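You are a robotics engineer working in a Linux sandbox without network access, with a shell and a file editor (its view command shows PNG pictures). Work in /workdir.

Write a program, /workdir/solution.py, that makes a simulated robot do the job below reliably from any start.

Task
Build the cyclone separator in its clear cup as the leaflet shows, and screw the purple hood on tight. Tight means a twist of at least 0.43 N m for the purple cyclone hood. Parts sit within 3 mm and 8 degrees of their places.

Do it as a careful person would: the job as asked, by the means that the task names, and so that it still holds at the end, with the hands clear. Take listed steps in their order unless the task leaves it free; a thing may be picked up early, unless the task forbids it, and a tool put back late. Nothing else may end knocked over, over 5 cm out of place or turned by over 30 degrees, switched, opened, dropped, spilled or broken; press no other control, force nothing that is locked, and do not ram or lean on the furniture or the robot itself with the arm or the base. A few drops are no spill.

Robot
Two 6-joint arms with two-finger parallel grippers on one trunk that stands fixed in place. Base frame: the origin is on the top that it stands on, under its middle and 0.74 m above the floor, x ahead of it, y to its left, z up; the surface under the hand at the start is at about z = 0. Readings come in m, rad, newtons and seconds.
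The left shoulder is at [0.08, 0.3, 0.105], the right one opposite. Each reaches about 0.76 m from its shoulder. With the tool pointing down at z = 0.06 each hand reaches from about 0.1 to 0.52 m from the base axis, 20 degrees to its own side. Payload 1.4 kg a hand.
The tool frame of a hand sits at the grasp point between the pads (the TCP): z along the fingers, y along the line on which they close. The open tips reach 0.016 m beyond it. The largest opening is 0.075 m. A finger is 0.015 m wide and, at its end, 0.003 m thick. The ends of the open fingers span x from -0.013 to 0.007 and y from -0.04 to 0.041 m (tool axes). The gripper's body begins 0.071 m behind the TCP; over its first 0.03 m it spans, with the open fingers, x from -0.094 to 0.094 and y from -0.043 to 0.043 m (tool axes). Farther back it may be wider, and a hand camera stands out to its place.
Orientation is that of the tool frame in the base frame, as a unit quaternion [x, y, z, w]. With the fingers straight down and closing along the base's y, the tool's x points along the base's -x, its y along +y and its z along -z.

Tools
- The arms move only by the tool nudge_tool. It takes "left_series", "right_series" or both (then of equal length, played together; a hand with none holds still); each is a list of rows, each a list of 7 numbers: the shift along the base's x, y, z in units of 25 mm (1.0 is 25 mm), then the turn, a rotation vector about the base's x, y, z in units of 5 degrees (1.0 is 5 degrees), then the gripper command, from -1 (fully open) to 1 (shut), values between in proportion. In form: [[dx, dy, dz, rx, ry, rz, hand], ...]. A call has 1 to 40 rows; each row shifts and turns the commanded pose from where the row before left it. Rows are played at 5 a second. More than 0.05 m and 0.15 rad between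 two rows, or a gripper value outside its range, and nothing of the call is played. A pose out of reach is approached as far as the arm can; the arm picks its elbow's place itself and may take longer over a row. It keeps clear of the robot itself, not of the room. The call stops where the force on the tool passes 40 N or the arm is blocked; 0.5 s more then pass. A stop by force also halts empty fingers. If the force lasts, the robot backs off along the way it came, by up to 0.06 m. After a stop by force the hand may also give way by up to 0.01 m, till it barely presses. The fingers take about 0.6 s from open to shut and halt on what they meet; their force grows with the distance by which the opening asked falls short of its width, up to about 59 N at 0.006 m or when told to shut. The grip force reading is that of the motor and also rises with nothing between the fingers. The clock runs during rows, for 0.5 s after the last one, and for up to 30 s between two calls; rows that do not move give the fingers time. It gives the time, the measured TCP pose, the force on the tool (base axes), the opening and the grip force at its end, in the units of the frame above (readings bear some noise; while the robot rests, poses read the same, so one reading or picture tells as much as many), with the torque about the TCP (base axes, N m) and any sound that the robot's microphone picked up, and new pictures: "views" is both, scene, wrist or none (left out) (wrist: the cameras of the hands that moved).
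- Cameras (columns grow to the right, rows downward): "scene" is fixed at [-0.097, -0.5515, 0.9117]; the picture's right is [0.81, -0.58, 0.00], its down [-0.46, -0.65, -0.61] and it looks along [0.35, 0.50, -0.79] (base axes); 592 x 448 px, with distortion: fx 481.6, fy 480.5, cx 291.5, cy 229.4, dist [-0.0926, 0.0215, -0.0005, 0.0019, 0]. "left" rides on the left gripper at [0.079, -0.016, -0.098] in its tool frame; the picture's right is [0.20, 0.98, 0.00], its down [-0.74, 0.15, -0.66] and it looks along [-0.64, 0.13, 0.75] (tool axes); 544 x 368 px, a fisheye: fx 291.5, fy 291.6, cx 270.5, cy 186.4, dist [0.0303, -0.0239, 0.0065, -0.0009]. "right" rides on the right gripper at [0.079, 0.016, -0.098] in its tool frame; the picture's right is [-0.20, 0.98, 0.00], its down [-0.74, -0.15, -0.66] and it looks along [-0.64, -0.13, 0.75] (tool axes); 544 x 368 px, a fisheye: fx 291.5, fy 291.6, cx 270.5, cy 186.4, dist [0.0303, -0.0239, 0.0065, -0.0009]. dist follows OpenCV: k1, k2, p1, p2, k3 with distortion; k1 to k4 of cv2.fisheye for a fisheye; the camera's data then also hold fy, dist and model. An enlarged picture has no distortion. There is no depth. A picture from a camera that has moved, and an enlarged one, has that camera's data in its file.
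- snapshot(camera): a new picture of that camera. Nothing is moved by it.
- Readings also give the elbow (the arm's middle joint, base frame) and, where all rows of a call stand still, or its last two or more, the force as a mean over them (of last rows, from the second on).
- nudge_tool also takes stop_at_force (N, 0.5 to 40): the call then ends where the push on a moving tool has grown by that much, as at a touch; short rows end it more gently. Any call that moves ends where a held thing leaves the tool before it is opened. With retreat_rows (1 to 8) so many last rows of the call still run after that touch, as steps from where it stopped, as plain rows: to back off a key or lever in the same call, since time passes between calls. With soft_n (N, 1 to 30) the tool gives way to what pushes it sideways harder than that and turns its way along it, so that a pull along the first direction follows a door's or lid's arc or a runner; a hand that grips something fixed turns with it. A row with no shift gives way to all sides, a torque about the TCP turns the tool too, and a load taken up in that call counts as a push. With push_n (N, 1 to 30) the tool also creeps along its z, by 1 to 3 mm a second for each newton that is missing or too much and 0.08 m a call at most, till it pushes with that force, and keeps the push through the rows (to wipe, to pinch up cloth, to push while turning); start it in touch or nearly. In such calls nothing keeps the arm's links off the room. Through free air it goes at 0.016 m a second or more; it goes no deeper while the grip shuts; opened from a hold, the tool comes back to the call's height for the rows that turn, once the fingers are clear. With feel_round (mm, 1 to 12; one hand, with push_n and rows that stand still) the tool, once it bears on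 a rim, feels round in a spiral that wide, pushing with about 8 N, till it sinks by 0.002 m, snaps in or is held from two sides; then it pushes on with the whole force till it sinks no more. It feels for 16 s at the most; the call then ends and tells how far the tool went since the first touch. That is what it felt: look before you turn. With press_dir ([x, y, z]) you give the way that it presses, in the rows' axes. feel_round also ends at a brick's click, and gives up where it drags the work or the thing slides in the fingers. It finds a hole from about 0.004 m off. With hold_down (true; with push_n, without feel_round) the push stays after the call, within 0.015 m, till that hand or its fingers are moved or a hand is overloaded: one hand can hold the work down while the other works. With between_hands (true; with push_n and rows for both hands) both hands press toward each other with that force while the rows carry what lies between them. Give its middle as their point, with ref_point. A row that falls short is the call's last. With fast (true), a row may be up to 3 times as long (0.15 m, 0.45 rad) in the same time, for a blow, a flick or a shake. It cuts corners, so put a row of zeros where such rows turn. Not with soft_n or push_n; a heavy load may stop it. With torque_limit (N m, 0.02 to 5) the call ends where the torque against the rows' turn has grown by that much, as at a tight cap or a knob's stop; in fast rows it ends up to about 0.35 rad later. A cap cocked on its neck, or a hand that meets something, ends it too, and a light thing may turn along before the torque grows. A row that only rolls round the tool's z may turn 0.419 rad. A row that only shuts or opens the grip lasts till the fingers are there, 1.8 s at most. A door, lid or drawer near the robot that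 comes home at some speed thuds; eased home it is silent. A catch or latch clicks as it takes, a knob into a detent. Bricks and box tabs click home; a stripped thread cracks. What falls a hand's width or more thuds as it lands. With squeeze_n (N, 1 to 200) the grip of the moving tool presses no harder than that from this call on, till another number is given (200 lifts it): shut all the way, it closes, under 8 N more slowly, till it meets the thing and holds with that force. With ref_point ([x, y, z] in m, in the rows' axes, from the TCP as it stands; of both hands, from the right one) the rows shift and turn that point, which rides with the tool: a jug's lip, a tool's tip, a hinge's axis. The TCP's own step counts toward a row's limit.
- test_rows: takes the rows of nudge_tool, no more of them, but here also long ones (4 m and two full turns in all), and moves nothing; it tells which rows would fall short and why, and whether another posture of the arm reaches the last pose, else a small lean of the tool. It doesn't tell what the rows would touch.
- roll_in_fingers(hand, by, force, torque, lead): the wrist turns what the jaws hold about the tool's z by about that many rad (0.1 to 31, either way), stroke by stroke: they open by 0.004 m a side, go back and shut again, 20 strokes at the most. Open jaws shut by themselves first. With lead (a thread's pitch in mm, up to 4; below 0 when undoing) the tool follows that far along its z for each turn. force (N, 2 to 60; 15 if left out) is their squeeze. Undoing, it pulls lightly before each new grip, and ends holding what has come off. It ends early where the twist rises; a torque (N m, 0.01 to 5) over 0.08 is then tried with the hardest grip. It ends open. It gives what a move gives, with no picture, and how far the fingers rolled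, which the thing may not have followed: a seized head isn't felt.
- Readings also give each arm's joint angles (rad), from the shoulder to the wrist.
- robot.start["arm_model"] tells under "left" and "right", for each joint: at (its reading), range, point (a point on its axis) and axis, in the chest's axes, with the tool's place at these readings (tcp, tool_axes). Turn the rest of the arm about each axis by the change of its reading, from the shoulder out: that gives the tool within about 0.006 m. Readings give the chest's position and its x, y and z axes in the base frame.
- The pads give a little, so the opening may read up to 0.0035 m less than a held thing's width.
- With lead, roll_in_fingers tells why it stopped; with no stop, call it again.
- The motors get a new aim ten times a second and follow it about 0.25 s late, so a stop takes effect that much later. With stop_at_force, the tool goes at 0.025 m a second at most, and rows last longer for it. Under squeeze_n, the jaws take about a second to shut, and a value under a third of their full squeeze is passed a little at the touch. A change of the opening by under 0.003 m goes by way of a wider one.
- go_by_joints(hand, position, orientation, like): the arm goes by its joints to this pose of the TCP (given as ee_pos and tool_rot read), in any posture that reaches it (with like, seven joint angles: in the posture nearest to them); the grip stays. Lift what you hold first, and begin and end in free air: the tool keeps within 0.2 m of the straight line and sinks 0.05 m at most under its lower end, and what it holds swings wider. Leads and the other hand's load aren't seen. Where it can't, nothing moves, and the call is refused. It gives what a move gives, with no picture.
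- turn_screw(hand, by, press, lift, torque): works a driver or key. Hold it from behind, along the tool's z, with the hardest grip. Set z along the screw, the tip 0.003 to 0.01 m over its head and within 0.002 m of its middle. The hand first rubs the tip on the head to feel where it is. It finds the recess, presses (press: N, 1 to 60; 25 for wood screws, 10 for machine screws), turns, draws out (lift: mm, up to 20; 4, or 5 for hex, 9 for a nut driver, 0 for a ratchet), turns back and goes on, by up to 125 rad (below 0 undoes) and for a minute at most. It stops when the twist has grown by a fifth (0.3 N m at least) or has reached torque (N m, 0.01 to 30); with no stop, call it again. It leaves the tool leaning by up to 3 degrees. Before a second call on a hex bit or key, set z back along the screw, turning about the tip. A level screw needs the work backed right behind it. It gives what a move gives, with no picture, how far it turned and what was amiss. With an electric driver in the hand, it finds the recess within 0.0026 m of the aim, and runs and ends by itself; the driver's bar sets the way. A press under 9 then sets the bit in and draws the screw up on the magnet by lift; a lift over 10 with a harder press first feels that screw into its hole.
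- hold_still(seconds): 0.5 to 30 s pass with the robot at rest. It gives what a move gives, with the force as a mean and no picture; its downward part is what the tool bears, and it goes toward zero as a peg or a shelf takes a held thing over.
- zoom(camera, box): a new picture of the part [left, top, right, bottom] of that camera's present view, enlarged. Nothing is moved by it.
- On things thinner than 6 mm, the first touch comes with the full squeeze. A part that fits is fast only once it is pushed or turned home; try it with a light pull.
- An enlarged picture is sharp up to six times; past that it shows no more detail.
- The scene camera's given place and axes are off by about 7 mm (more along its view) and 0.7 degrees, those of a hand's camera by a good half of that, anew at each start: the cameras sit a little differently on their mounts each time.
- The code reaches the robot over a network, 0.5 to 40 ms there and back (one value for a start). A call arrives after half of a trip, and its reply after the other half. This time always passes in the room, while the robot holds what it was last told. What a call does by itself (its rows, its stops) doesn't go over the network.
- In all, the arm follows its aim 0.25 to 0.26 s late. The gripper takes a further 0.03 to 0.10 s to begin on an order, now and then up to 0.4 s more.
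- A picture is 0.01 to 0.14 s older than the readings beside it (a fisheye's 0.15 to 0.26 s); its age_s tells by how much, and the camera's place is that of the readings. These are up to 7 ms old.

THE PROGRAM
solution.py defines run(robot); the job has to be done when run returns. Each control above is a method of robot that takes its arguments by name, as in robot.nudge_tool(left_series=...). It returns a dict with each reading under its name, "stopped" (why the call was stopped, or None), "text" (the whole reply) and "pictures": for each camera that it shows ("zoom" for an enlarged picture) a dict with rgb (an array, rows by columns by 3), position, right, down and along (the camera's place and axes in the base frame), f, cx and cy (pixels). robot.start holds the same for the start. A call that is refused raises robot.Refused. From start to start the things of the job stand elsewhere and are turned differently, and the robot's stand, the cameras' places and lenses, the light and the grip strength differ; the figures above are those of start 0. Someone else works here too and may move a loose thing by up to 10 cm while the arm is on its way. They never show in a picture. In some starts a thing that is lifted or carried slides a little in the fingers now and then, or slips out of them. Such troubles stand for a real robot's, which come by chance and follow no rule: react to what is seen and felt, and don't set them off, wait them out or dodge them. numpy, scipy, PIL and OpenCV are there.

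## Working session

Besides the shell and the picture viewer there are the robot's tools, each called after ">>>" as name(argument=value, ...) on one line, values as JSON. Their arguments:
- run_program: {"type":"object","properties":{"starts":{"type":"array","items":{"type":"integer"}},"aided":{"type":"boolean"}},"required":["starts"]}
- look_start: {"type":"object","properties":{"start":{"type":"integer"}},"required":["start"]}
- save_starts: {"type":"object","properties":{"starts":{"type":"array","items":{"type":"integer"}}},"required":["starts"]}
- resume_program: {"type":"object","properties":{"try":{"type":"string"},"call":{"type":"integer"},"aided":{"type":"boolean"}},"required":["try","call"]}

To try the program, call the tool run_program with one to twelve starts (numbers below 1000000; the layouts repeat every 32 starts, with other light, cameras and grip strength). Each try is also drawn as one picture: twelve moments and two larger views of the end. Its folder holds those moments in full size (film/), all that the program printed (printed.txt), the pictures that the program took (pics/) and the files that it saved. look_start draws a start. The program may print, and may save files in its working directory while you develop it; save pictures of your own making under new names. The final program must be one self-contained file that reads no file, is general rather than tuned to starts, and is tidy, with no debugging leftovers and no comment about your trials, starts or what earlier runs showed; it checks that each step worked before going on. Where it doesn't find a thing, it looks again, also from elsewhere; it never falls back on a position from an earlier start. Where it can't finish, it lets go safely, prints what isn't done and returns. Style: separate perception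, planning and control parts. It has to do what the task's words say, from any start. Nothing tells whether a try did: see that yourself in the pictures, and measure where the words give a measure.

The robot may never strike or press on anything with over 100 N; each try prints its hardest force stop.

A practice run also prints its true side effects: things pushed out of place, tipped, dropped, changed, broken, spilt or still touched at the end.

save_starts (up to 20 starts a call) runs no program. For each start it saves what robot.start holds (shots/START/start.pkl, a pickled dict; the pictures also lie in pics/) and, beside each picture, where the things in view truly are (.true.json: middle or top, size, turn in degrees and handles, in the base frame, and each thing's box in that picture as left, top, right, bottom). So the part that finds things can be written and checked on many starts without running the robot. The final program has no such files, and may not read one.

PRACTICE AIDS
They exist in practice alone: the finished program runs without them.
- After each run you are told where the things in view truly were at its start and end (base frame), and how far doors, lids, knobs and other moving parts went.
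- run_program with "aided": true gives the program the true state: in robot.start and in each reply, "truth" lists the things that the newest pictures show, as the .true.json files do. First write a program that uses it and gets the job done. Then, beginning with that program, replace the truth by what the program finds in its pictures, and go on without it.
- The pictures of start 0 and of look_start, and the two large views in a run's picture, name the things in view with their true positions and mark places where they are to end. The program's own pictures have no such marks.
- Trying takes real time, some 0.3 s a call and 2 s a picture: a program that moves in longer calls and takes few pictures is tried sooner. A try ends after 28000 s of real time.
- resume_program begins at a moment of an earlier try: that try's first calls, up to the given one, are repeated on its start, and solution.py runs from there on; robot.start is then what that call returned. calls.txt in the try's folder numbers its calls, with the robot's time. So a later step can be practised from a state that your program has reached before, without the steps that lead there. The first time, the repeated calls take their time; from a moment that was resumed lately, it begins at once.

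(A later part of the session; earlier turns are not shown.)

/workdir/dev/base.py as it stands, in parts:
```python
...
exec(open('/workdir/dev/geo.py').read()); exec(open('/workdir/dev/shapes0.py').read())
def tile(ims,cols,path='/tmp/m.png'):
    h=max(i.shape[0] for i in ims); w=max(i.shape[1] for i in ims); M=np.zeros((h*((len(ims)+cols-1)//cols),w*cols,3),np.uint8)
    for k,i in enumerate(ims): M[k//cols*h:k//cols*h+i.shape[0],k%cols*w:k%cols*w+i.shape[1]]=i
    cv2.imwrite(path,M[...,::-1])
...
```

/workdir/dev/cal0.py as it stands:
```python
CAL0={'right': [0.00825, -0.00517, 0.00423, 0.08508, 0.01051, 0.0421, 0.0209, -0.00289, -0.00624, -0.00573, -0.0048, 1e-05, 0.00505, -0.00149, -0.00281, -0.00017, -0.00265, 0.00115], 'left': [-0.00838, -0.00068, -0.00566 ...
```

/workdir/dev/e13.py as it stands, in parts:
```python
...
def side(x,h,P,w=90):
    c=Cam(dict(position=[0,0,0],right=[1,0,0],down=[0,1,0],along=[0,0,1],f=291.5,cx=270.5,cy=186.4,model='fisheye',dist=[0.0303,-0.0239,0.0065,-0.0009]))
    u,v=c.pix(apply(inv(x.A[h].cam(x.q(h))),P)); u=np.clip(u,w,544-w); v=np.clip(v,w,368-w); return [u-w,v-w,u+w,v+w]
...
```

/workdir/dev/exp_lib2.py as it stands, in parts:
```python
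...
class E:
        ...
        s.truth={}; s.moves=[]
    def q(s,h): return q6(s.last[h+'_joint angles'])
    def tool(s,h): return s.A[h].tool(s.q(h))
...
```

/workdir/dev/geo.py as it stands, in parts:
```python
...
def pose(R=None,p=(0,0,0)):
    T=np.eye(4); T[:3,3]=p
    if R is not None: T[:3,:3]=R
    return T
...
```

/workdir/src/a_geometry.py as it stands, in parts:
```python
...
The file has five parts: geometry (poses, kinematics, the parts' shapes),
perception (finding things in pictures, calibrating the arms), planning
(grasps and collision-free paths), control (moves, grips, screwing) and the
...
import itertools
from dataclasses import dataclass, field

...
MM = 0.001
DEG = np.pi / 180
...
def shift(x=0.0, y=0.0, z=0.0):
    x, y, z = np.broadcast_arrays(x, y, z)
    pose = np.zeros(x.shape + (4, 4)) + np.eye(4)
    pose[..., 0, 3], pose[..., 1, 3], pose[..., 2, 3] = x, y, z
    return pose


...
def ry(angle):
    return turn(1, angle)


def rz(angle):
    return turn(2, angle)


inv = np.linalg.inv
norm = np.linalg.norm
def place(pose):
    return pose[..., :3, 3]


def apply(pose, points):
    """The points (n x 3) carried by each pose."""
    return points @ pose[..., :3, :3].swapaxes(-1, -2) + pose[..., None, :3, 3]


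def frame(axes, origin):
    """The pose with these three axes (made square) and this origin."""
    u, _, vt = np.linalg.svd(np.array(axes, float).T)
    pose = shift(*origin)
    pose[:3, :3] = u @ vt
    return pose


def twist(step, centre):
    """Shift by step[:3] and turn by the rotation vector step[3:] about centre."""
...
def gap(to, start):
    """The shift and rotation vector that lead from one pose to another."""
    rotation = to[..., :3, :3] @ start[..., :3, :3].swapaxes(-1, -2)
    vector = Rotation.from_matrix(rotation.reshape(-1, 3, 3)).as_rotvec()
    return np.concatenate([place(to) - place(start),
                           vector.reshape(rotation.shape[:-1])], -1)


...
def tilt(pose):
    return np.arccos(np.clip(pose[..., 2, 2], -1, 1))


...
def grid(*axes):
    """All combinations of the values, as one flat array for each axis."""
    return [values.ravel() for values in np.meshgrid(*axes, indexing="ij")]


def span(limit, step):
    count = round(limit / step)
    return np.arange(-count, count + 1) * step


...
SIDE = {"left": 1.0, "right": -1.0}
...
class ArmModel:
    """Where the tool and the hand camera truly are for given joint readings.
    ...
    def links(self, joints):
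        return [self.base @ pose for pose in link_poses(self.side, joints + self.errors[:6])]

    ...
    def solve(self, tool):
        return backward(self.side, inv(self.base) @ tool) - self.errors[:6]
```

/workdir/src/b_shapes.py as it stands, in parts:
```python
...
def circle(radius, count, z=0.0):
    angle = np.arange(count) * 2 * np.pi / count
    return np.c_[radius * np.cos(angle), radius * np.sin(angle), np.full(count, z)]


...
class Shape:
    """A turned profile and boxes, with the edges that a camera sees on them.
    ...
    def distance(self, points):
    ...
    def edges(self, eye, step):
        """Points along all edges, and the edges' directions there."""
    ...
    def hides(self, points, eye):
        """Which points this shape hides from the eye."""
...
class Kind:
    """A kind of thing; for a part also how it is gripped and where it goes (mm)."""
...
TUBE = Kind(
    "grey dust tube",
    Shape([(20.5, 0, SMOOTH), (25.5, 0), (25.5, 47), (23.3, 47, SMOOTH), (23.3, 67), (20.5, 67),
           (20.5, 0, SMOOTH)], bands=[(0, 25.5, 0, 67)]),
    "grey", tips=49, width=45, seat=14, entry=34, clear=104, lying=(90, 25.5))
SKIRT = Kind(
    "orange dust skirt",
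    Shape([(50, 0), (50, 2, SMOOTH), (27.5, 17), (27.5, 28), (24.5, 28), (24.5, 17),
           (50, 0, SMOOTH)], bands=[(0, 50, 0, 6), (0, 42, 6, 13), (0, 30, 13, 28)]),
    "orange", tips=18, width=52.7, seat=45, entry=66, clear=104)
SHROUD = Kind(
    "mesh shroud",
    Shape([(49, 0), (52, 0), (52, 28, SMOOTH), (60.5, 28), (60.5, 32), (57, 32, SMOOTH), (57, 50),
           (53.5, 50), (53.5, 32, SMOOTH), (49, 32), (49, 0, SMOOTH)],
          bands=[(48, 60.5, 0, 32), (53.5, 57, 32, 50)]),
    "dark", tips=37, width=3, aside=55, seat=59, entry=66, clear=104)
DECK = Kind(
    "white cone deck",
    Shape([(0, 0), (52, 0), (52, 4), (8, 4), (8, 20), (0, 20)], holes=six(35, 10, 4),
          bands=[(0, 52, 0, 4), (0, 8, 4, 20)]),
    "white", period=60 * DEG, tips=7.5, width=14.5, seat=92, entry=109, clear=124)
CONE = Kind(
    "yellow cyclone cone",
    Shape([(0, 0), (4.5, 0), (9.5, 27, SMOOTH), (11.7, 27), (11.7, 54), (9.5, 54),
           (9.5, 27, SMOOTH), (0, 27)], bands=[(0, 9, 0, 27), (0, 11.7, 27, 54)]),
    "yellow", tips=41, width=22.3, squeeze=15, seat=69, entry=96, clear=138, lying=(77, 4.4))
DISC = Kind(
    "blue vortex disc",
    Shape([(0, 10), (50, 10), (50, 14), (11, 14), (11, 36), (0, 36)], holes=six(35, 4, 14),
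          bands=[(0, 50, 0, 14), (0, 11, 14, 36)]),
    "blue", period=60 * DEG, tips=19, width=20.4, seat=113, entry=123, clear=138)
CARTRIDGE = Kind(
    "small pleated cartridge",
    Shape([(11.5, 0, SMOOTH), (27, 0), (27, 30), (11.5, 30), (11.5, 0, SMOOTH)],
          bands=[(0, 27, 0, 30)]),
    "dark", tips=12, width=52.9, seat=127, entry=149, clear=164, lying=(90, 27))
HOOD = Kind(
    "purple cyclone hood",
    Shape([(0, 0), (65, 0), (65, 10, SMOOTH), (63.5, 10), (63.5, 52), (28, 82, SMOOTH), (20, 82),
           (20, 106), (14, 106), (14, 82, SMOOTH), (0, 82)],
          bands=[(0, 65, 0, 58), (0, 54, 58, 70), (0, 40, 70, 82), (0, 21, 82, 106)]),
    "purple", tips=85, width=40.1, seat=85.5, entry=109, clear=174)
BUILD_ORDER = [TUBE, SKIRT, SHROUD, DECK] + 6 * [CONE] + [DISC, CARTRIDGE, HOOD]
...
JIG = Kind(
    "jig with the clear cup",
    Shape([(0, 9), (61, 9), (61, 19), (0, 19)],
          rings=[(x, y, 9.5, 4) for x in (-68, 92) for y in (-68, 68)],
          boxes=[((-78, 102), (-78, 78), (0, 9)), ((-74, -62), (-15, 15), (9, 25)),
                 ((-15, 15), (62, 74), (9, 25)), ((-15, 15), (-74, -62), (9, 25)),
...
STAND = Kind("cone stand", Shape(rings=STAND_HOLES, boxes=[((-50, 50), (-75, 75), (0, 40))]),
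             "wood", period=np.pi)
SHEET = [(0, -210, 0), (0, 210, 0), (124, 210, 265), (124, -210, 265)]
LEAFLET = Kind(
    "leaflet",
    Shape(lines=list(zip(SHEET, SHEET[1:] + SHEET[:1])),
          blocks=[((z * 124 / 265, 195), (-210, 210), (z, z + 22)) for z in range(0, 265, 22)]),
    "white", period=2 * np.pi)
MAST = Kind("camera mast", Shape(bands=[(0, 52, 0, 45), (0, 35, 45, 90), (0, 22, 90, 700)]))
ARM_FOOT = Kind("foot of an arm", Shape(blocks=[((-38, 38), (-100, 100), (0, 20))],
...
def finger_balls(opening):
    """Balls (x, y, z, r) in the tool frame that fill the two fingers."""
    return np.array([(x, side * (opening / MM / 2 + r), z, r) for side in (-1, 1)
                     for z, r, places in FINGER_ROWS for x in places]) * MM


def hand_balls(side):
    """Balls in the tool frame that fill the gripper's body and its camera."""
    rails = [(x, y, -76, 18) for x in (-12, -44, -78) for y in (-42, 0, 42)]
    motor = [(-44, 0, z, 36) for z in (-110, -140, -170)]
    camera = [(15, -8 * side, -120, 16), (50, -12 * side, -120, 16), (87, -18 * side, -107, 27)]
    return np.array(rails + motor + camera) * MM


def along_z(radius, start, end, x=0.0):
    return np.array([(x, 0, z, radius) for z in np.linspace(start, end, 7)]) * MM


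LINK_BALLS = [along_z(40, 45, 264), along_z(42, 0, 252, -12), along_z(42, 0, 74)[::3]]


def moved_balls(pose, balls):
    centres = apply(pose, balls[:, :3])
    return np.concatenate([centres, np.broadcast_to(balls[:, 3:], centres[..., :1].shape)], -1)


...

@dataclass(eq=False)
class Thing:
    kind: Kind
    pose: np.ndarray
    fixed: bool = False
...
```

```bash
cd /workdir/src && cat > c1_views.py <<'E'


# =============================================================================
# Perception: pictures
# =============================================================================

class Lens:
    """Maps points in a camera's own frame to pixels."""

    def __init__(self, picture):
        self.height, self.width = picture["rgb"].shape[:2]
        self.focal = np.array([picture["f"], picture.get("fy", picture["f"])])
        self.centre = np.array([picture["cx"], picture["cy"]])
        self.model, self.dist = picture.get("model"), picture.get("dist")

    def pixels(self, points):
        flat, depth = points[..., :2], points[..., 2:]
        if self.model == "fisheye":
            r = norm(flat, axis=-1, keepdims=True) + 1e-12
            angle = np.minimum(np.arctan2(r, depth), 1.6)
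            flat = flat / r * angle * np.polyval([*self.dist[::-1], 1], angle ** 2)
        else:
            flat = flat / np.maximum(depth, 1e-4)
            if self.model:
                k1, k2, p1, p2, k3 = self.dist
                x, y = flat[..., :1], flat[..., 1:]
                r2 = x * x + y * y
                flat = (flat * (np.polyval([k3, k2, k1, 1], r2) + 2 * p1 * y + 2 * p2 * x)
                        + r2 * (p2, p1))
        return flat * self.focal + self.centre

    def inside(self, pixels, border=3):
        return ((pixels > border) & (pixels < np.subtract((self.width, self.height), border + 1))
                ).all(-1)

    def box_round(self, points, least):
        """A square box inside the picture that holds as many of the points as it can."""
        size = np.array([self.width, self.height])
        pixels = np.clip(self.pixels(points), 0, size)
        low, high = pixels.min(0), pixels.max(0)
        half = np.clip((high - low).max() / 2 + 4, least / 2, size.min() / 2)
        middle = np.clip((low + high) / 2, half, size - half)
        return [int(value) for value in (*(middle - half), *(middle + half))]


def reported_pose(picture):
    return frame([picture["right"], picture["down"], picture["along"]], picture["position"])


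class View:
    """A picture, its camera's pose, and which of its pixels the robot covers."""

    def __init__(self, picture, pose, covers):
        self.lens, self.pose, self.rgb = Lens(picture), pose, picture["rgb"]
        self.covered = np.zeros(self.rgb.shape[:2], np.uint8)
        for balls in covers:
            self.cover(balls)

    def cover(self, balls):
        centres = apply(inv(self.pose), balls[:, :3])
        ahead = centres[:, 2] > balls[:, 3] + 0.01
        if ahead.any():
            sphere = np.vstack([circle(1.08, 8), circle(0.75, 4, 0.75), circle(0.75, 4, -0.75)])
            outline = self.lens.pixels(centres[ahead, None] + balls[ahead, 3:, None] * sphere)
            hull = cv2.convexHull(np.clip(outline, -9000, 9000).reshape(-1, 2).astype(np.int32))
            cv2.fillConvexPoly(self.covered, hull, 1)
            cv2.polylines(self.covered, [hull], True, 1, 5)

    def project(self, points):
        return self.lens.pixels((points - place(self.pose)) @ self.pose[:3, :3])

    def scale(self, point):
        """Pixels to the metre at that point."""
        return self.lens.focal[0] / norm(point - place(self.pose), axis=-1)

    def index(self, pixels):
        rounded = np.clip(pixels + 0.5, 0, (self.lens.width - 1, self.lens.height - 1)).astype(int)
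        return rounded[..., 1], rounded[..., 0]

    def shows(self, points):
        pixels = self.project(points)
        return self.lens.inside(pixels) & (self.covered[self.index(pixels)] == 0)

    def unhidden(self, points, things):
        """Which of the points (n x 3) are in view with none of the things before them."""
        seen, eye = self.shows(points), place(self.pose)
        rays = points - eye
        for thing in things:
            shape, middle = thing.kind.shape, thing.middle - eye
            along = np.clip(rays @ middle / (rays * rays).sum(1), 0, 1)
            near = seen & (norm(rays * along[:, None] - middle, axis=1) < shape.size)
            if near.any():
                local = apply(inv(thing.pose), np.vstack([eye, points[near]]))
                seen[near] = ~shape.hides(local[1:], local[0])
        return seen

    @cached_property
    def smooth(self):
        return cv2.GaussianBlur(self.rgb.astype(np.float32), (0, 0), 0.7)

    @cached_property
    def edge_maps(self):
        """For twelve directions, how much of an edge lies near each pixel (half size)."""
        image = cv2.GaussianBlur(self.smooth, (0, 0), 0.8)
        dx, dy = (cv2.Sobel(image, cv2.CV_32F, i, 1 - i) / 4 for i in (1, 0))
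        xx, xy, yy, level = (cv2.resize(values.sum(2), None, None, 0.5, 0.5, cv2.INTER_AREA)
                             for values in (dx * dx, dx * dy, dy * dy, image / 3))
        strength = (xx + yy) / (level + 40) ** 2
        strength /= strength + 0.08 ** 2
        angle = np.arctan2(2 * xy, xx - yy) / 2
        maps = []
        for direction in np.arange(12, dtype=np.float32) * np.pi / 12:
            near = cv2.GaussianBlur(strength * np.cos(angle - direction) ** 12, (0, 0), 0.9)
            maps.append(1.5 * (near - 0.7 * cv2.blur(near, (15, 15))))
        return np.array(maps, np.float16)

    def edge_score(self, pixels, normals):
        """How well each set of pixels lies on edges that run across the normals."""
        direction = np.round(np.arctan2(normals[:, 1], normals[:, 0]) / (np.pi / 12)).astype(int)
        rows, columns = self.index(pixels)
        usable = self.lens.inside(pixels) & (self.covered[rows, columns] == 0)
        _, height, width = self.edge_maps.shape
        values = self.edge_maps[direction % 12, np.minimum(rows // 2, height - 1),
                                np.minimum(columns // 2, width - 1)]
        return (values * usable).sum(-1, dtype=float)

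    def edges_across(self, pixels, normals, width):
        """Offsets along each normal of the four strongest edges, and their strengths."""
        offsets = np.arange(-width - 2, width + 3.0)
        spots = pixels[:, None] + normals[:, None] * offsets[:, None]
        sideways = normals[:, None, ::-1] * (1.2, -1.2)
        colours = sum(cv2.remap(self.smooth, (spots + k * sideways).astype(np.float32), None,
                                cv2.INTER_CUBIC, borderMode=cv2.BORDER_REPLICATE)
                      for k in (-1, 0, 1)) / 3
        slope = norm(colours[:, 2:] - colours[:, :-2], axis=2)
        before, here, after = slope[:, :-2], slope[:, 1:-1], slope[:, 2:]
        exact = offsets[2:-2] + (before - after) / 2 / np.minimum(before - 2 * here + after, -1e-6)
        contrast = here / (colours[:, 2:-2].mean(2) + 40)
        peak = (here > before) & (here >= after) & (contrast > 0.025)
        strength = peak * contrast ** 2 / (contrast ** 2 + 0.08 ** 2)
        best = np.argsort(-strength, axis=1)[:, :4]
        return np.take_along_axis(exact, best, 1), np.take_along_axis(strength, best, 1)


# =============================================================================
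# Perception: laying the shapes' edges on those in the pictures
# =============================================================================

class Outline:
    """The edge points of some things that one view should show."""

    def __init__(self, view, things, others):
        points, directions = [], []
        for thing in things:
            eye = place(inv(thing.pose) @ view.pose)
            step = min(5 / view.scale(thing.middle), thing.kind.shape.size / 6)
            local, along = thing.kind.shape.edges(eye, max(step, thing.kind.shape.size / 40))
            points.append(apply(thing.pose, local))
            directions.append(along @ thing.pose[:3, :3].T)
        points, directions = np.vstack(points), np.vstack(directions)
        seen = view.unhidden(points, [*things, *others])
        self.view, self.points = view, points[seen]
        self.pixels = view.project(self.points)
        tangents = view.project(self.points + 1e-4 * directions[seen]) - self.pixels
        self.normals = tangents[:, ::-1] * (-1, 1) / (norm(tangents, axis=1, keepdims=True) + 1e-12)

    def search(self, width):
        self.offsets, self.strengths = self.view.edges_across(self.pixels, self.normals, width)

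    def compare(self, motion, centre, spread):
        """For each moved point: its distance to an edge, a weight, and a Jacobian row."""
        points = apply(motion, self.points)
        moved = ((self.view.project(points + 1e-5 * np.eye(4, 3, -1)[:, None]) - self.pixels)
                 * self.normals).sum(-1)
        misses = self.offsets - moved[0][:, None]
        weights = self.strengths * np.exp(-0.5 * (misses / spread) ** 2)
        total = weights.sum(1) + 1e-12
        sure = np.minimum(1, 1.5 * (weights * self.strengths).sum(1) / total)
        slopes = (moved[1:] - moved[0]).T / 1e-5
        return ((weights * misses).sum(1) / total, sure * total / (total + 0.15),
                np.c_[slopes, np.cross(points - centre, slopes)])


@dataclass
class Fit:
    motion: np.ndarray                  # what moves the things onto the pictures
    support: float = 0.0                # the share of their edges that was found
    count: int = 0                      # how many edge points were in view
    information: np.ndarray = None      # about a twist round the centre


def outlines(views, things, others, motion):
    moved = [Thing(thing.kind, motion @ thing.pose) for thing in things]
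    found = (Outline(view, moved, others) for view in views)
    return [outline for outline in found if len(outline.points) >= 8]


def refine(views, things, others, centre, doubt, motion, widths):
    """Improves a motion of the things; doubt is the covariance of a twist round centre."""
    trust, anchor = inv(doubt), shift(*centre)
    for width in widths:
        seen, start = outlines(views, things, others, motion), motion
        if not seen:
            return Fit(np.eye(4), information=np.zeros((6, 6)))
        for outline in seen:
            outline.search(width)
        for spread in np.geomspace(width / 2, max(width / 5, 0.7), 4):
            pivot = place(motion @ anchor)
            rows = [outline.compare(motion @ inv(start), pivot, spread) for outline in seen]
            misses, weights, jacobian = map(np.concatenate, zip(*rows))
            weighted = jacobian.T * weights / spread ** 2 / max(1, weights.sum() / 60)
            information = weighted @ jacobian
            pull = weighted @ misses - trust @ gap(motion @ anchor, anchor)
            motion = twist(np.linalg.solve(information + trust, pull), pivot) @ motion
    return Fit(motion, weights.mean(), len(weights), information)


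def align(views, things, others, centre, doubt, trials=np.zeros((1, 6)), tries=2):
    """Finds how the things must move to match the views, from the best of the trial twists."""
    motions = twist(trials, centre)
    seen = outlines(views, things, others, np.eye(4))
    if not seen:
        return Fit(np.eye(4), information=np.zeros((6, 6)))
    scores = np.zeros(len(trials))
    for outline in seen:
        some = slice(None, None, 1 + len(outline.points) * len(trials) // 600000)
        pixels = outline.view.project(apply(motions, outline.points[some]))
        scores += some.step * outline.view.edge_score(pixels, outline.normals[some])
    probe = seen[0].view.project(apply(motions, seen[0].points[::len(seen[0].points) // 8]))
    fits = []
    for _ in range(tries):
        best = scores.argmax()
        if np.isfinite(scores[best]):
            fits.append(refine(views, things, others, centre, doubt, motions[best], (6, 3)))
        scores[norm(probe - probe[best], axis=2).max(1) < 6] = -np.inf
    return max(fits, key=lambda fit: fit.support)


def doubts(*sigmas):
    """The covariance of a twist from six standard deviations in mm and degrees."""
    return np.diag((np.array(sigmas) * np.repeat([MM, DEG], 3)) ** 2)


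def trial_twists(x=(0,), y=(0,), z=(0,), about_x=(0,), about_y=(0,), about_z=(0,), axes=np.eye(4)):
    """All combinations of shifts (mm) and turns (degrees) along the given axes."""
    steps = np.c_[tuple(grid(x, y, z, about_x, about_y, about_z))] * np.repeat([MM, DEG], 3)
    return (steps.reshape(-1, 3) @ axes[:3, :3].T).reshape(-1, 6)
E
sed -i 's/^from dataclasses import dataclass, field$/from dataclasses import dataclass, field\nfrom functools import cached_property/' a_geometry.py
python3 - <<'E'
s=open('/workdir/src/b_shapes.py').read()
s=s.replace('''def hand_balls(side):
    """Balls in the tool frame that fill the gripper's body and its camera."""
    rails = [(x, y, -76, 18) for x in (-12, -44, -78) for y in (-42, 0, 42)]
    motor = [(-44, 0, z, 36) for z in (-110, -140, -170)]
    camera = [(15, -8 * side, -120, 16), (50, -12 * side, -120, 16), (87, -18 * side, -107, 27)]
    return np.array(rails + motor + camera) * MM
''','''def hand_balls(side):
    """Balls in the tool frame that fill the gripper's body (12) and its camera (3)."""
    rails = [(x, y, -76, 18) for x in (-12, -44, -78) for y in (-42, 0, 42)]
    motor = [(-44, 0, z, 36) for z in (-110, -140, -170)]
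    camera = [(15, -8 * side, -120, 16), (50, -12 * side, -120, 16), (87, -18 * side, -107, 27)]
    return np.array(rails + motor + camera) * MM
''')
s=s.replace('''

@dataclass(eq=False)
class Thing:''','''

def arm_covers(model, joints, opening, margin):
    """Groups of balls whose hulls cover an arm in a picture; the last is its camera."""
    *links, tool = model.links(joints)
    groups = [moved_balls(pose, balls) for pose, balls in zip(links, LINK_BALLS)]
    groups.append(moved_balls(model.base @ shift(*model.foot), along_z(48, 20, 100)))
    for finger in np.split(finger_balls(opening), 2):
        groups += [moved_balls(tool, part) for part in (finger[:12], finger[8:])]
    groups += np.split(moved_balls(tool, hand_balls(model.side)), [12])
    return [balls + (0, 0, 0, margin) for balls in groups]


@dataclass(eq=False)
class Thing:''')
open('/workdir/src/b_shapes.py','w').write(s)
E
cat > /workdir/dev/lib.py <<'E'
import sys,json,glob,pickle,time,os
for f in sorted(glob.glob('/workdir/src/[a-e]*.py')): exec(compile(open(f).read(),f,'exec'))
np.set_printoptions(precision=3,suppress=True,linewidth=170)
exec(open('/workdir/dev/truthlib.py').read())
def draw(view,things,others=(),scale=1.5,col=(0,255,0),im=None,mask=True):
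    if im is None:
        im=view.rgb.copy()
        if mask: im[view.covered>0]=im[view.covered>0]*0.7+np.array([70,0,0])
        im=cv2.resize(im,None,fx=scale,fy=scale,interpolation=cv2.INTER_CUBIC)
    if things:
        for u,v in Outline(view,things,others).pixels: cv2.circle(im,(int(((u+.5)*scale-.5)*16),int(((v+.5)*scale-.5)*16)),10,col,-1,cv2.LINE_AA,4)
    return im
def tile(ims,cols,path='/tmp/m.png',scale=1):
    ims=[cv2.resize(i,None,fx=scale,fy=scale,interpolation=cv2.INTER_AREA) for i in ims] if scale!=1 else ims
    h=max(i.shape[0] for i in ims); w=max(i.shape[1] for i in ims); M=np.zeros((h*((len(ims)+cols-1)//cols),w*cols,3),np.uint8)
    for k,i in enumerate(ims): M[k//cols*h:k//cols*h+i.shape[0],k%cols*w:k%cols*w+i.shape[1]]=i
    cv2.imwrite(path,M[...,::-1])
def label(im,t): im=im.copy(); cv2.putText(im,t,(5,18),0,0.55,(0,0,0),3); cv2.putText(im,t,(5,18),0,0.55,(255,255,0),1); return im
def nominal(h):
    s=SIDE[h]; return frame([[0.2028*s,0.9792,0],[-0.7385,0.153*s,-0.657],[-0.643,0.1333*s,0.754]],(0.079,-0.016*s,-0.098))
def q6(r,h): return np.array(r[h+'_joint angles'])[[0,1,3,4,5,6]]
def mmdeg(v): return np.round(np.asarray(v)*np.repeat([1000,1/DEG],3),1)
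E
cat > /workdir/dev/truthlib.py <<'E'
KIND={k.name.split()[-1]:k for k in BUILD_ORDER+[STAND,LEAFLET]}; KIND['cup']=JIG
def from_truth(ts):
    out=[]
    for t in ts:
        n=t['name'].split()[-1]
        if n not in KIND or (n=='leaflet' and 'cyclone' not in t['name']): continue
        k=KIND[n]; x,y,z=t['centre']; yaw=t['yaw']*DEG
        if k is JIG: T=shift(x-0.016,y)
        elif k is STAND: T=shift(x,y)@rz(yaw+np.pi/2)
        elif k is LEAFLET: T=shift(x-0.0965,y)
        elif t['tilt']>60: T=shift(x,y,0.0095)@rz(yaw)@ry(77*DEG)@shift(z=-0.027)
        else: T=shift(x,y,t['foot_top_z'][0])@rz(yaw)
        out.append(Thing(k,T,k is JIG))
    return out
def truth_things(s):
    import glob,json
    seen={}
    for f in glob.glob(f'/workdir/shots/{s}/pics/*.true.json'):
        for t in json.load(open(f))['things']: seen[(t['name'],*t['centre'])]=t
    ts=list(seen.values())
    if not any('cup' in t['name'] for t in ts):
        c=[t for t in ts if 'cover' in t['name']][0]; ts.append(dict(name='cup',centre=[c['centre'][0]-0.118,c['centre'][1]-0.555,0],yaw=0))
    return from_truth(ts)
E
cat > /tmp/t1.py <<'E'
exec(open('/workdir/dev/lib.py').read())
ims=[];out={}
for s in range(16):
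    st=pickle.load(open(f'/workdir/shots/{s}/start.pkl','rb')); th=[t for t in truth_things(s) if tilt(t.pose)<0.1]
    M={h:ArmModel(SIDE[h],nominal(h)) for h in SIDE}
    cov=sum([arm_covers(M[h],q6(st,h),0.075,0.008) for h in SIDE],[])+[along_z(30,40,700)]
    p=st['pictures']['scene']; v=View(p,reported_pose(p),cov); t=time.time()
    f=align([v],[t for t in th if t.kind is not LEAFLET],[],place(v.pose),doubts(8,8,12,.8,.8,.8),trial_twists(about_x=span(2,.2),about_y=span(2,.2),about_z=span(1.5,.75),axes=v.pose))
    print(s,round(f.support,2),f.count,mmdeg(gap(inv(f.motion)@v.pose,v.pose)),round(time.time()-t,2))
    v=View(p,inv(f.motion)@v.pose,cov); out[s]=v.pose
    if s in(0,10,13,15): ims.append(draw(v,th,scale=1.25))
tile(ims,2); pickle.dump(out,open('/tmp/scposes.pkl','wb'))
E
python3 /tmp/t1.py
```

```text
0 0.74 862 [  6.3   2.6 -10.   -0.6  -0.5   0.4] 0.25
1 0.75 756 [ 5.   6.  -3.1  0.  -0.   0.1] 0.23
2 0.72 1078 [-0.8  4.1  4.1  0.1  0.1  0. ] 0.24
3 0.75 937 [-8.6  8.2 15.5 -0.3  0.6 -0.1] 0.22
4 0.74 972 [-5.9  5.4 -6.7  0.3  0.3  0.2] 0.22
5 0.76 946 [ 3.7 -0.6 -1.4 -0.  -0.2  0.3] 0.22
6 0.74 1070 [ 0.9 -0.3  2.5 -0.8  0.4 -0.3] 0.24
7 0.76 1032 [-1.  -4.2 -6.3 -0.5  0.6 -0.4] 0.23
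8 0.77 1017 [ 6.5 -1.6 -8.3 -0.3  0.4  0.2] 0.23
9 0.73 788 [ 2.9 -1.8  4.3 -0.2 -0.1  0.3] 0.22
10 0.75 1088 [ 2.4 -2.7  2.9  0.7 -0.3 -0. ] 0.24
11 0.76 1019 [-1.7 -4.2 -5.6 -0.2  0.9  0.5] 0.23
12 0.76 700 [ 1.3  1.8  4.   0.2  0.2 -0.2] 0.21
13 0.73 659 [-0.1 -2.7 -8.5 -0.5  0.5 -0.4] 0.2
14 0.73 1025 [  4.3   0.3 -13.2   0.1  -0.3   0.7] 0.23
15 0.73 846 [-8.1  6.   5.   0.   0.2 -0.2] 0.21
```

View /tmp/m.png

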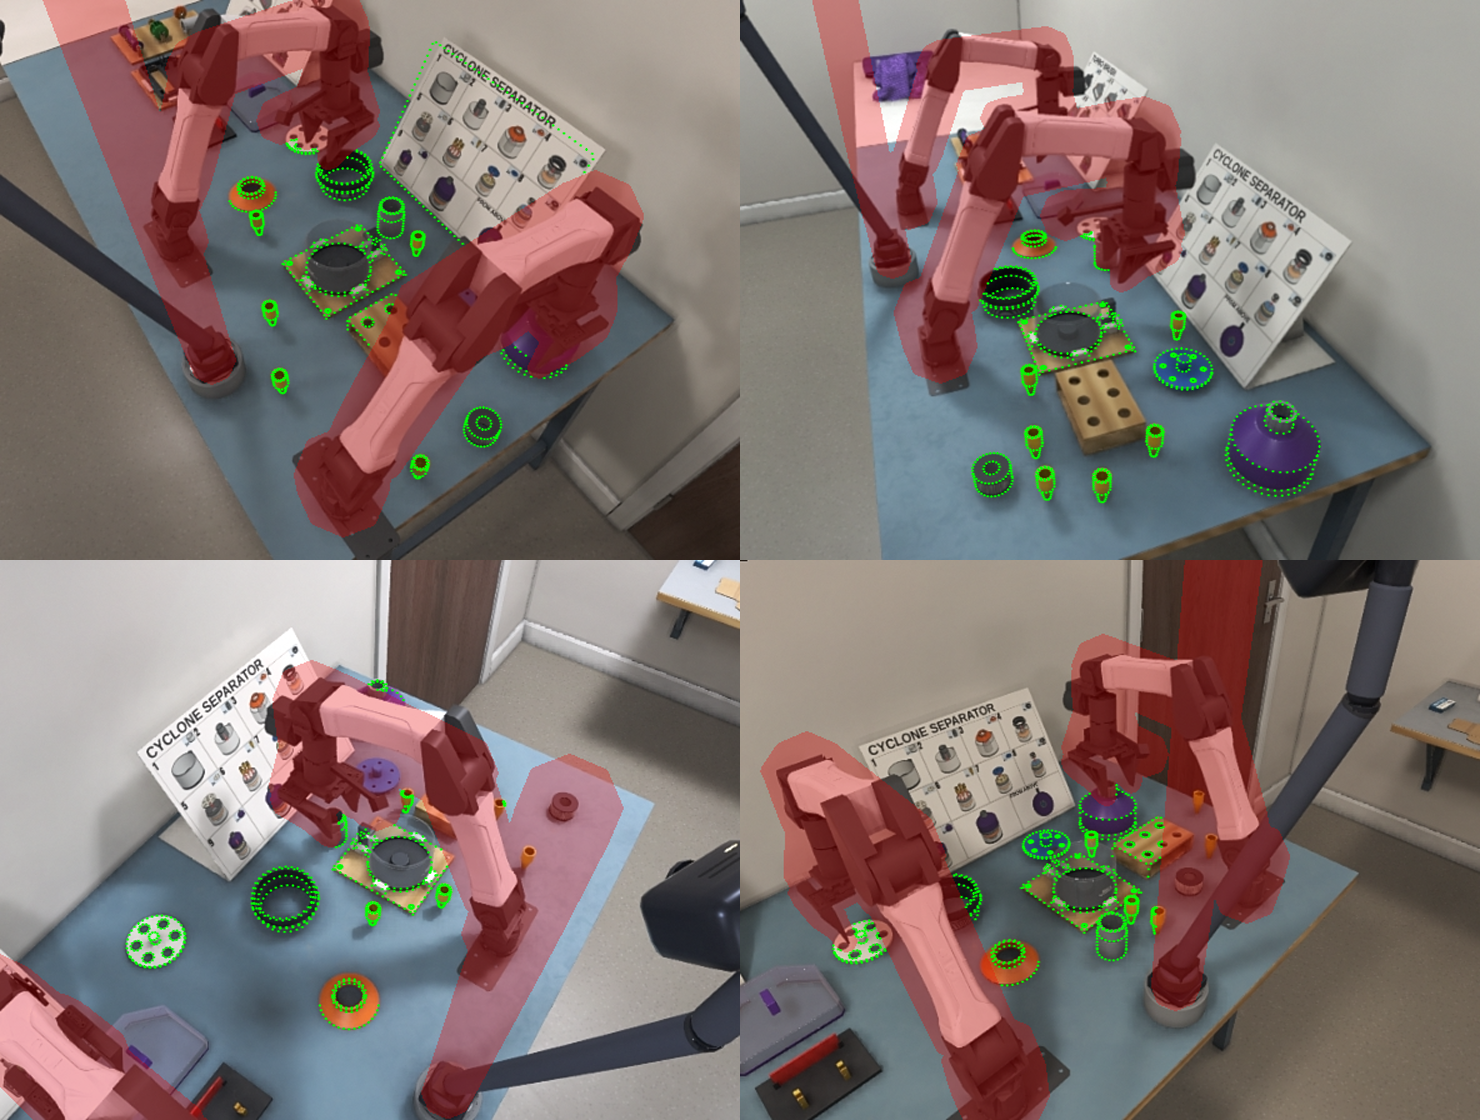

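```bash
cat > /tmp/t2.py <<'E'
exec(open('/workdir/dev/lib.py').read())
from scipy.optimize import least_squares
P=pickle.load(open('/tmp/scposes.pkl','rb')); V={}
for s in range(16):
    st=pickle.load(open(f'/workdir/shots/{s}/start.pkl','rb')); M={h:ArmModel(SIDE[h],nominal(h)) for h in SIDE}
    V[s]=View(st['pictures']['scene'],P[s],sum([arm_covers(M[h],q6(st,h),0.075,0.008) for h in SIDE],[]))
def tri(obs): 
    r=least_squares(lambda p:np.concatenate([V[s].project(p)-uv for s,uv in obs]),[0,0,0.3]); return r.x,r.fun
print(tri([(13,(548,376)),(15,(508,124)),(6,(84,184))]))
print(tri([(13,(552,262)),(6,(88,156))]))
print(tri([(13,(357,425)),(15,(347,335)),(6,(177,258)),(10,(123,203))]))
for top in (124,135,145,153,160,170):
  for x0 in (0,4):
    S=[(x0,-210,0),(x0,210,0),(top,210,265),(top,-210,265)]; K=Kind('l',Shape(lines=list(zip(S,S[1:]+S[:1])),blocks=[((0,195),(-210,210),(0,265))]))
    sc=[]
    for s in range(16):
        j=[t for t in truth_things(s) if t.kind is JIG][0]; t=Thing(K,j.pose@shift(0.2475))
        sc.append(refine([V[s]],[t],[],t.middle,doubts(1,1,1,.1,.1,.1),np.eye(4),(3,)).support)
    print(top,x0,np.mean(sc).round(2))
E
python3 /tmp/t2.py
```

```text
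(array([-0.158,  0.006,  0.542]), array([ 10.672,   2.716, -14.77 ,  -3.497,   3.761,  11.857]))
(array([-0.094, -0.013,  0.665]), array([ 3.625,  3.481, 12.077, -6.476]))
(array([0.004, 0.002, 0.053]), array([-0.226, -0.648,  0.204,  0.719,  0.267, -0.612, -0.564, -0.098]))
124 0 0.55
124 4 0.55
135 0 0.66
135 4 0.62
145 0 0.73
145 4 0.72
153 0 0.71
153 4 0.76
160 0 0.64
160 4 0.65
170 0 0.46
170 4 0.44
```

```bash
cd /workdir && python3 - <<'E'
s=open('src/b_shapes.py').read()
s=s.replace('SHEET = [(0, -210, 0), (0, 210, 0), (124, 210, 265), (124, -210, 265)]','SHEET = [(3, -210, 0), (3, 210, 0), (152, 210, 265), (152, -210, 265)]')
s=s.replace('z * 124 / 265','z * 150 / 265')
s=s.replace('''MAST = Kind("camera mast", Shape(bands=[(0, 52, 0, 45), (0, 35, 45, 90), (0, 22, 90, 700)]))''','''MAST = Kind("camera mast", Shape(bands=[(0, 52, 0, 45), (0, 35, 45, 90), (0, 15, 90, 200)]))
MAST_COVERS = [np.array(balls) * MM for balls in (
    [(0, 0, 25, 52)], [(0, 0, 60, 28), (-160, 0, 540, 28)], [(-110, 0, 650, 95)])]''')
s=s.replace('''LINK_BALLS = [along_z(40, 45, 264), along_z(42, 0, 252, -12), along_z(42, 0, 74)[::3]]''','''LINK_BALLS = [along_z(40, 45, 264), along_z(42, 0, 252, -12),
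              np.array([(0, 0, 0, 42), (0, 0, 40, 40), (0, 0, 74, 40), (-48, 0, 74, 36)]) * MM]''')
open('src/b_shapes.py','w').write(s)
E
cat > /tmp/t3.py <<'E'
exec(open('/workdir/dev/lib.py').read())
P=pickle.load(open('/tmp/scposes.pkl','rb'))
def rings(*rz_): return np.vstack([circle(r,12,z) for r,z in rz_])*MM
DAB={TUBE:rings((15,14),(15,32),(15,50)),SKIRT:rings((40,7),(33,12)),SHROUD:rings((54,25),(55,40)),DECK:rings((48,4),(18,4)),CONE:rings((4,22),(5,34),(5,42)),DISC:rings((44,13),(22,14)),CARTRIDGE:rings((18,10),(18,24)),HOOD:rings((50,25),(45,55)),
 JIG:np.array([(x,y,9) for x in (-60,-40,45,70) for y in (-68,68,-58,58)])*MM,STAND:np.array([(x,y,z) for x in (-40,0,40) for y in (-65,-25,25,65) for z in (25,40)])*MM,LEAFLET:np.array([(3+z*149/265,y,z) for y in range(-200,201,25) for z in (12,90,170,255)])*MM}
data={k.name:[] for k in DAB}; data['table']=[]
for s in range(16):
    st=pickle.load(open(f'/workdir/shots/{s}/start.pkl','rb')); M={h:ArmModel(SIDE[h],nominal(h)) for h in SIDE}
    v=View(st['pictures']['scene'],P[s],sum([arm_covers(M[h],q6(st,h),0.075,0.008) for h in SIDE],[])+MAST_COVERS); th=truth_things(s); j=[t for t in th if t.kind is JIG][0]
    x,y=grid(np.arange(0.08,0.55,0.012),place(j.pose)[1]+span(0.4,0.012)); G=np.c_[x,y,0*x]
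    c=v.smooth[v.index(v.project(G[v.shows(G)]))]; med=np.median(c,0); print(s,med)
    G=G[v.unhidden(G,th)&(np.min([t.kind.shape.distance(apply(inv(t.pose),G)) for t in th],0)>0.02)]
    def feat(p):
        c=np.log((v.smooth[v.index(v.project(p))]+6)/(med+6)); return np.c_[c[:,0]-c[:,1],c[:,2]-c[:,1],c.mean(1)]
    data['table'].append(feat(G[::12]))
    for t in th:
        p=apply(t.pose,DAB[t.kind]); p=p[v.unhidden(p,[o for o in th if o is not t])]
        if len(p): data[t.kind.name].append(feat(p))
im=np.full((700,1400,3),255,np.uint8)
cols={'table':(0,160,160),TUBE.name:(130,130,130),SKIRT.name:(255,100,0),SHROUD.name:(0,0,0),DECK.name:(255,0,255),CONE.name:(220,200,0),DISC.name:(0,0,255),CARTRIDGE.name:(0,150,0),HOOD.name:(130,0,200),JIG.name:(150,80,30),STAND.name:(200,140,90),LEAFLET.name:(255,170,200)}
for n,d in data.items():
    d=np.vstack(d); print('%-26s'%n,len(d),np.percentile(d,[10,50,90],axis=0).T.round(2).tolist())
    for a,b,l in d[::max(1,len(d)//500)]:
        cv2.circle(im,(int(250+a*200),int(250-b*200)),1,cols[n],-1); cv2.circle(im,(int(700+250+a*200),int(280-l*180)),1,cols[n],-1)
tile([im],1)
E
python3 /tmp/t3.py
```

```text
0 [86.309 93.827 94.547]
1 [86.825 94.07  95.248]
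2 [78.872 85.32  88.255]
3 [104.257 106.908 104.133]
4 [91.852 93.961 96.132]
5 [ 91.604 103.348 106.759]
6 [83.343 94.947 97.014]
7 [107.286 116.897 117.053]
8 [108.911 124.605 134.647]
9 [ 87.52  105.006 116.799]
10 [ 88.511 103.733 111.264]
11 [110.109 114.597 106.386]
12 [ 97.478 116.115 130.145]
13 [105.3   118.531 129.477]
14 [ 92.887 104.74  110.317]
15 [80.104 84.364 83.56 ]
grey dust tube             475 [[0.02, 0.05, 0.09], [-0.03, -0.0, 0.03], [-1.09, -0.26, 0.11]]
orange dust skirt          249 [[0.7, 0.81, 0.86], [-0.93, -0.76, -0.5], [-0.45, -0.15, 0.13]]
mesh shroud                188 [[-0.0, 0.05, 0.1], [-0.03, 0.01, 0.04], [-1.52, -1.01, -0.73]]
white cone deck            201 [[0.09, 0.12, 0.15], [-0.1, -0.08, -0.05], [0.45, 0.61, 0.72]]
yellow cyclone cone        2808 [[0.28, 0.32, 0.4], [-1.57, -1.16, -0.88], [-0.92, -0.21, 0.01]]
blue vortex disc           321 [[-0.47, -0.39, -0.33], [0.4, 0.46, 0.5], [-0.41, -0.26, -0.08]]
small pleated cartridge    328 [[0.07, 0.1, 0.14], [-0.05, -0.01, 0.03], [-0.6, -0.47, -0.25]]
purple cyclone hood        163 [[0.35, 0.47, 0.54], [0.43, 0.63, 0.71], [-0.65, -0.48, -0.21]]
jig with the clear cup     236 [[0.19, 0.29, 0.33], [-0.41, -0.37, -0.18], [-0.1, 0.11, 0.26]]
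cone stand                 271 [[0.31, 0.35, 0.39], [-0.48, -0.44, -0.4], [-0.19, 0.07, 0.27]]
leaflet                    223 [[0.12, 0.14, 0.15], [-0.1, -0.08, -0.05], [-0.01, 0.46, 0.66]]
table                      1240 [[-0.09, -0.06, -0.0], [0.02, 0.05, 0.08], [-0.16, 0.11, 0.26]]
```

View /tmp/m.png

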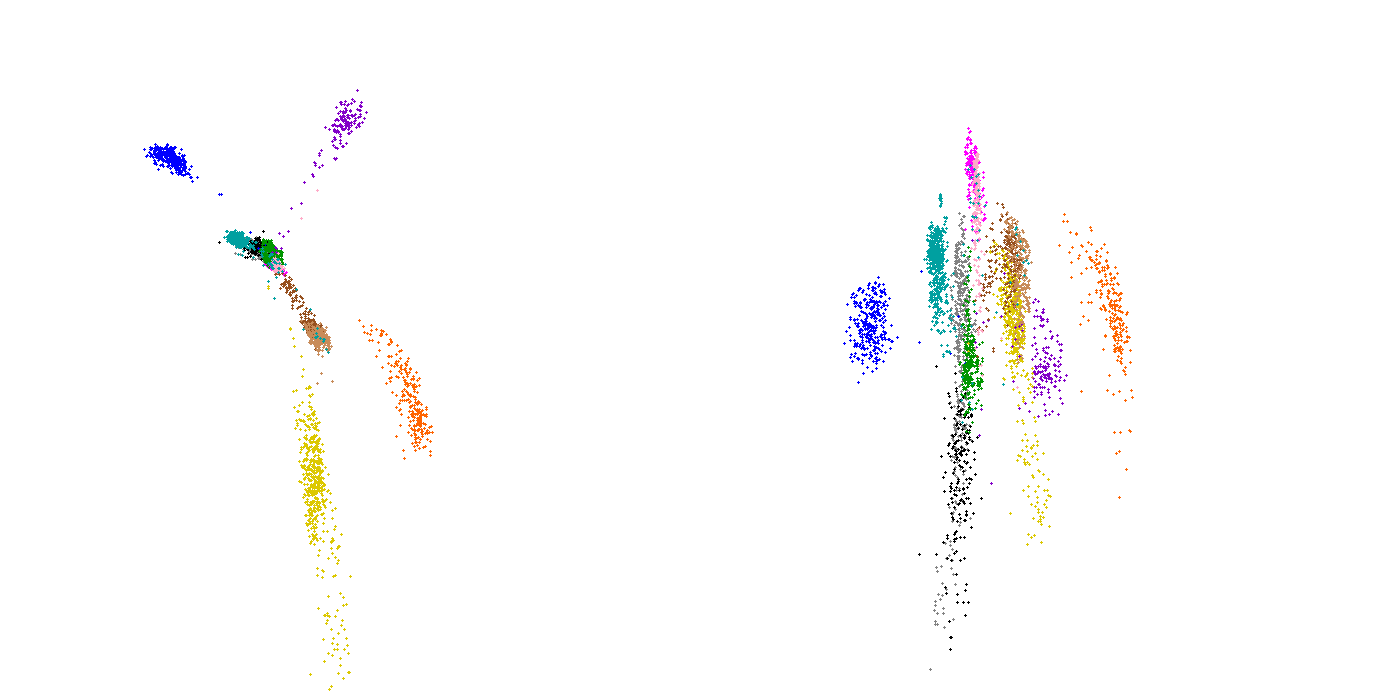

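```bash
cat > /tmp/t4.py <<'E'
exec(open('/workdir/dev/lib.py').read()); exec(open('/workdir/dev/cal0.py').read())
def load(n):
    j=json.load(open(n+'.json')); j['rgb']=cv2.imread(n+'.png')[...,::-1].copy(); return j
st=pickle.load(open('/workdir/shots/0/start.pkl','rb'))
ims=[]
for h,n in (('right','014_right'),('left','022_left')):
    p=dict(st['pictures'][h]); p['rgb']=cv2.imread('/workdir/runs/008_start0/pics/'+n+'.png')[...,::-1].copy()
    m=ArmModel(SIDE[h],nominal(h),np.array(CAL0[h])); v=View(p,m.mount,[])
    im=cv2.resize(np.clip((v.rgb/255.)**0.6*255,0,255).astype(np.uint8)[120:,80:500] if h=='right' else np.clip((v.rgb/255.)**0.6*255,0,255).astype(np.uint8)[120:,50:470],None,fx=3,fy=3,interpolation=cv2.INTER_CUBIC); x0=80 if h=='right' else 50
    for sd in (-1,1):
        for x,y,z in [(4.7,0,13.6),(4.7,2.5,13.6),(4.1,8.1,-13.1),(4.5,0,-13),(4.5,0,-48),(1.9,25.4,-48.5),(-8.3,0,15),(-40,0,-13),(-70,0,-30)]:
            u,w=v.project(np.array([x,sd*(37.5+y),z])*MM); cv2.circle(im,(int((u-x0+.5)*3),int((w-120+.5)*3)),3,(255,0,0) if x<0 else (0,255,0),-1)
    ims.append(im)
tile(ims,1)
E
python3 /tmp/t4.py
```

```text
(no output)
```

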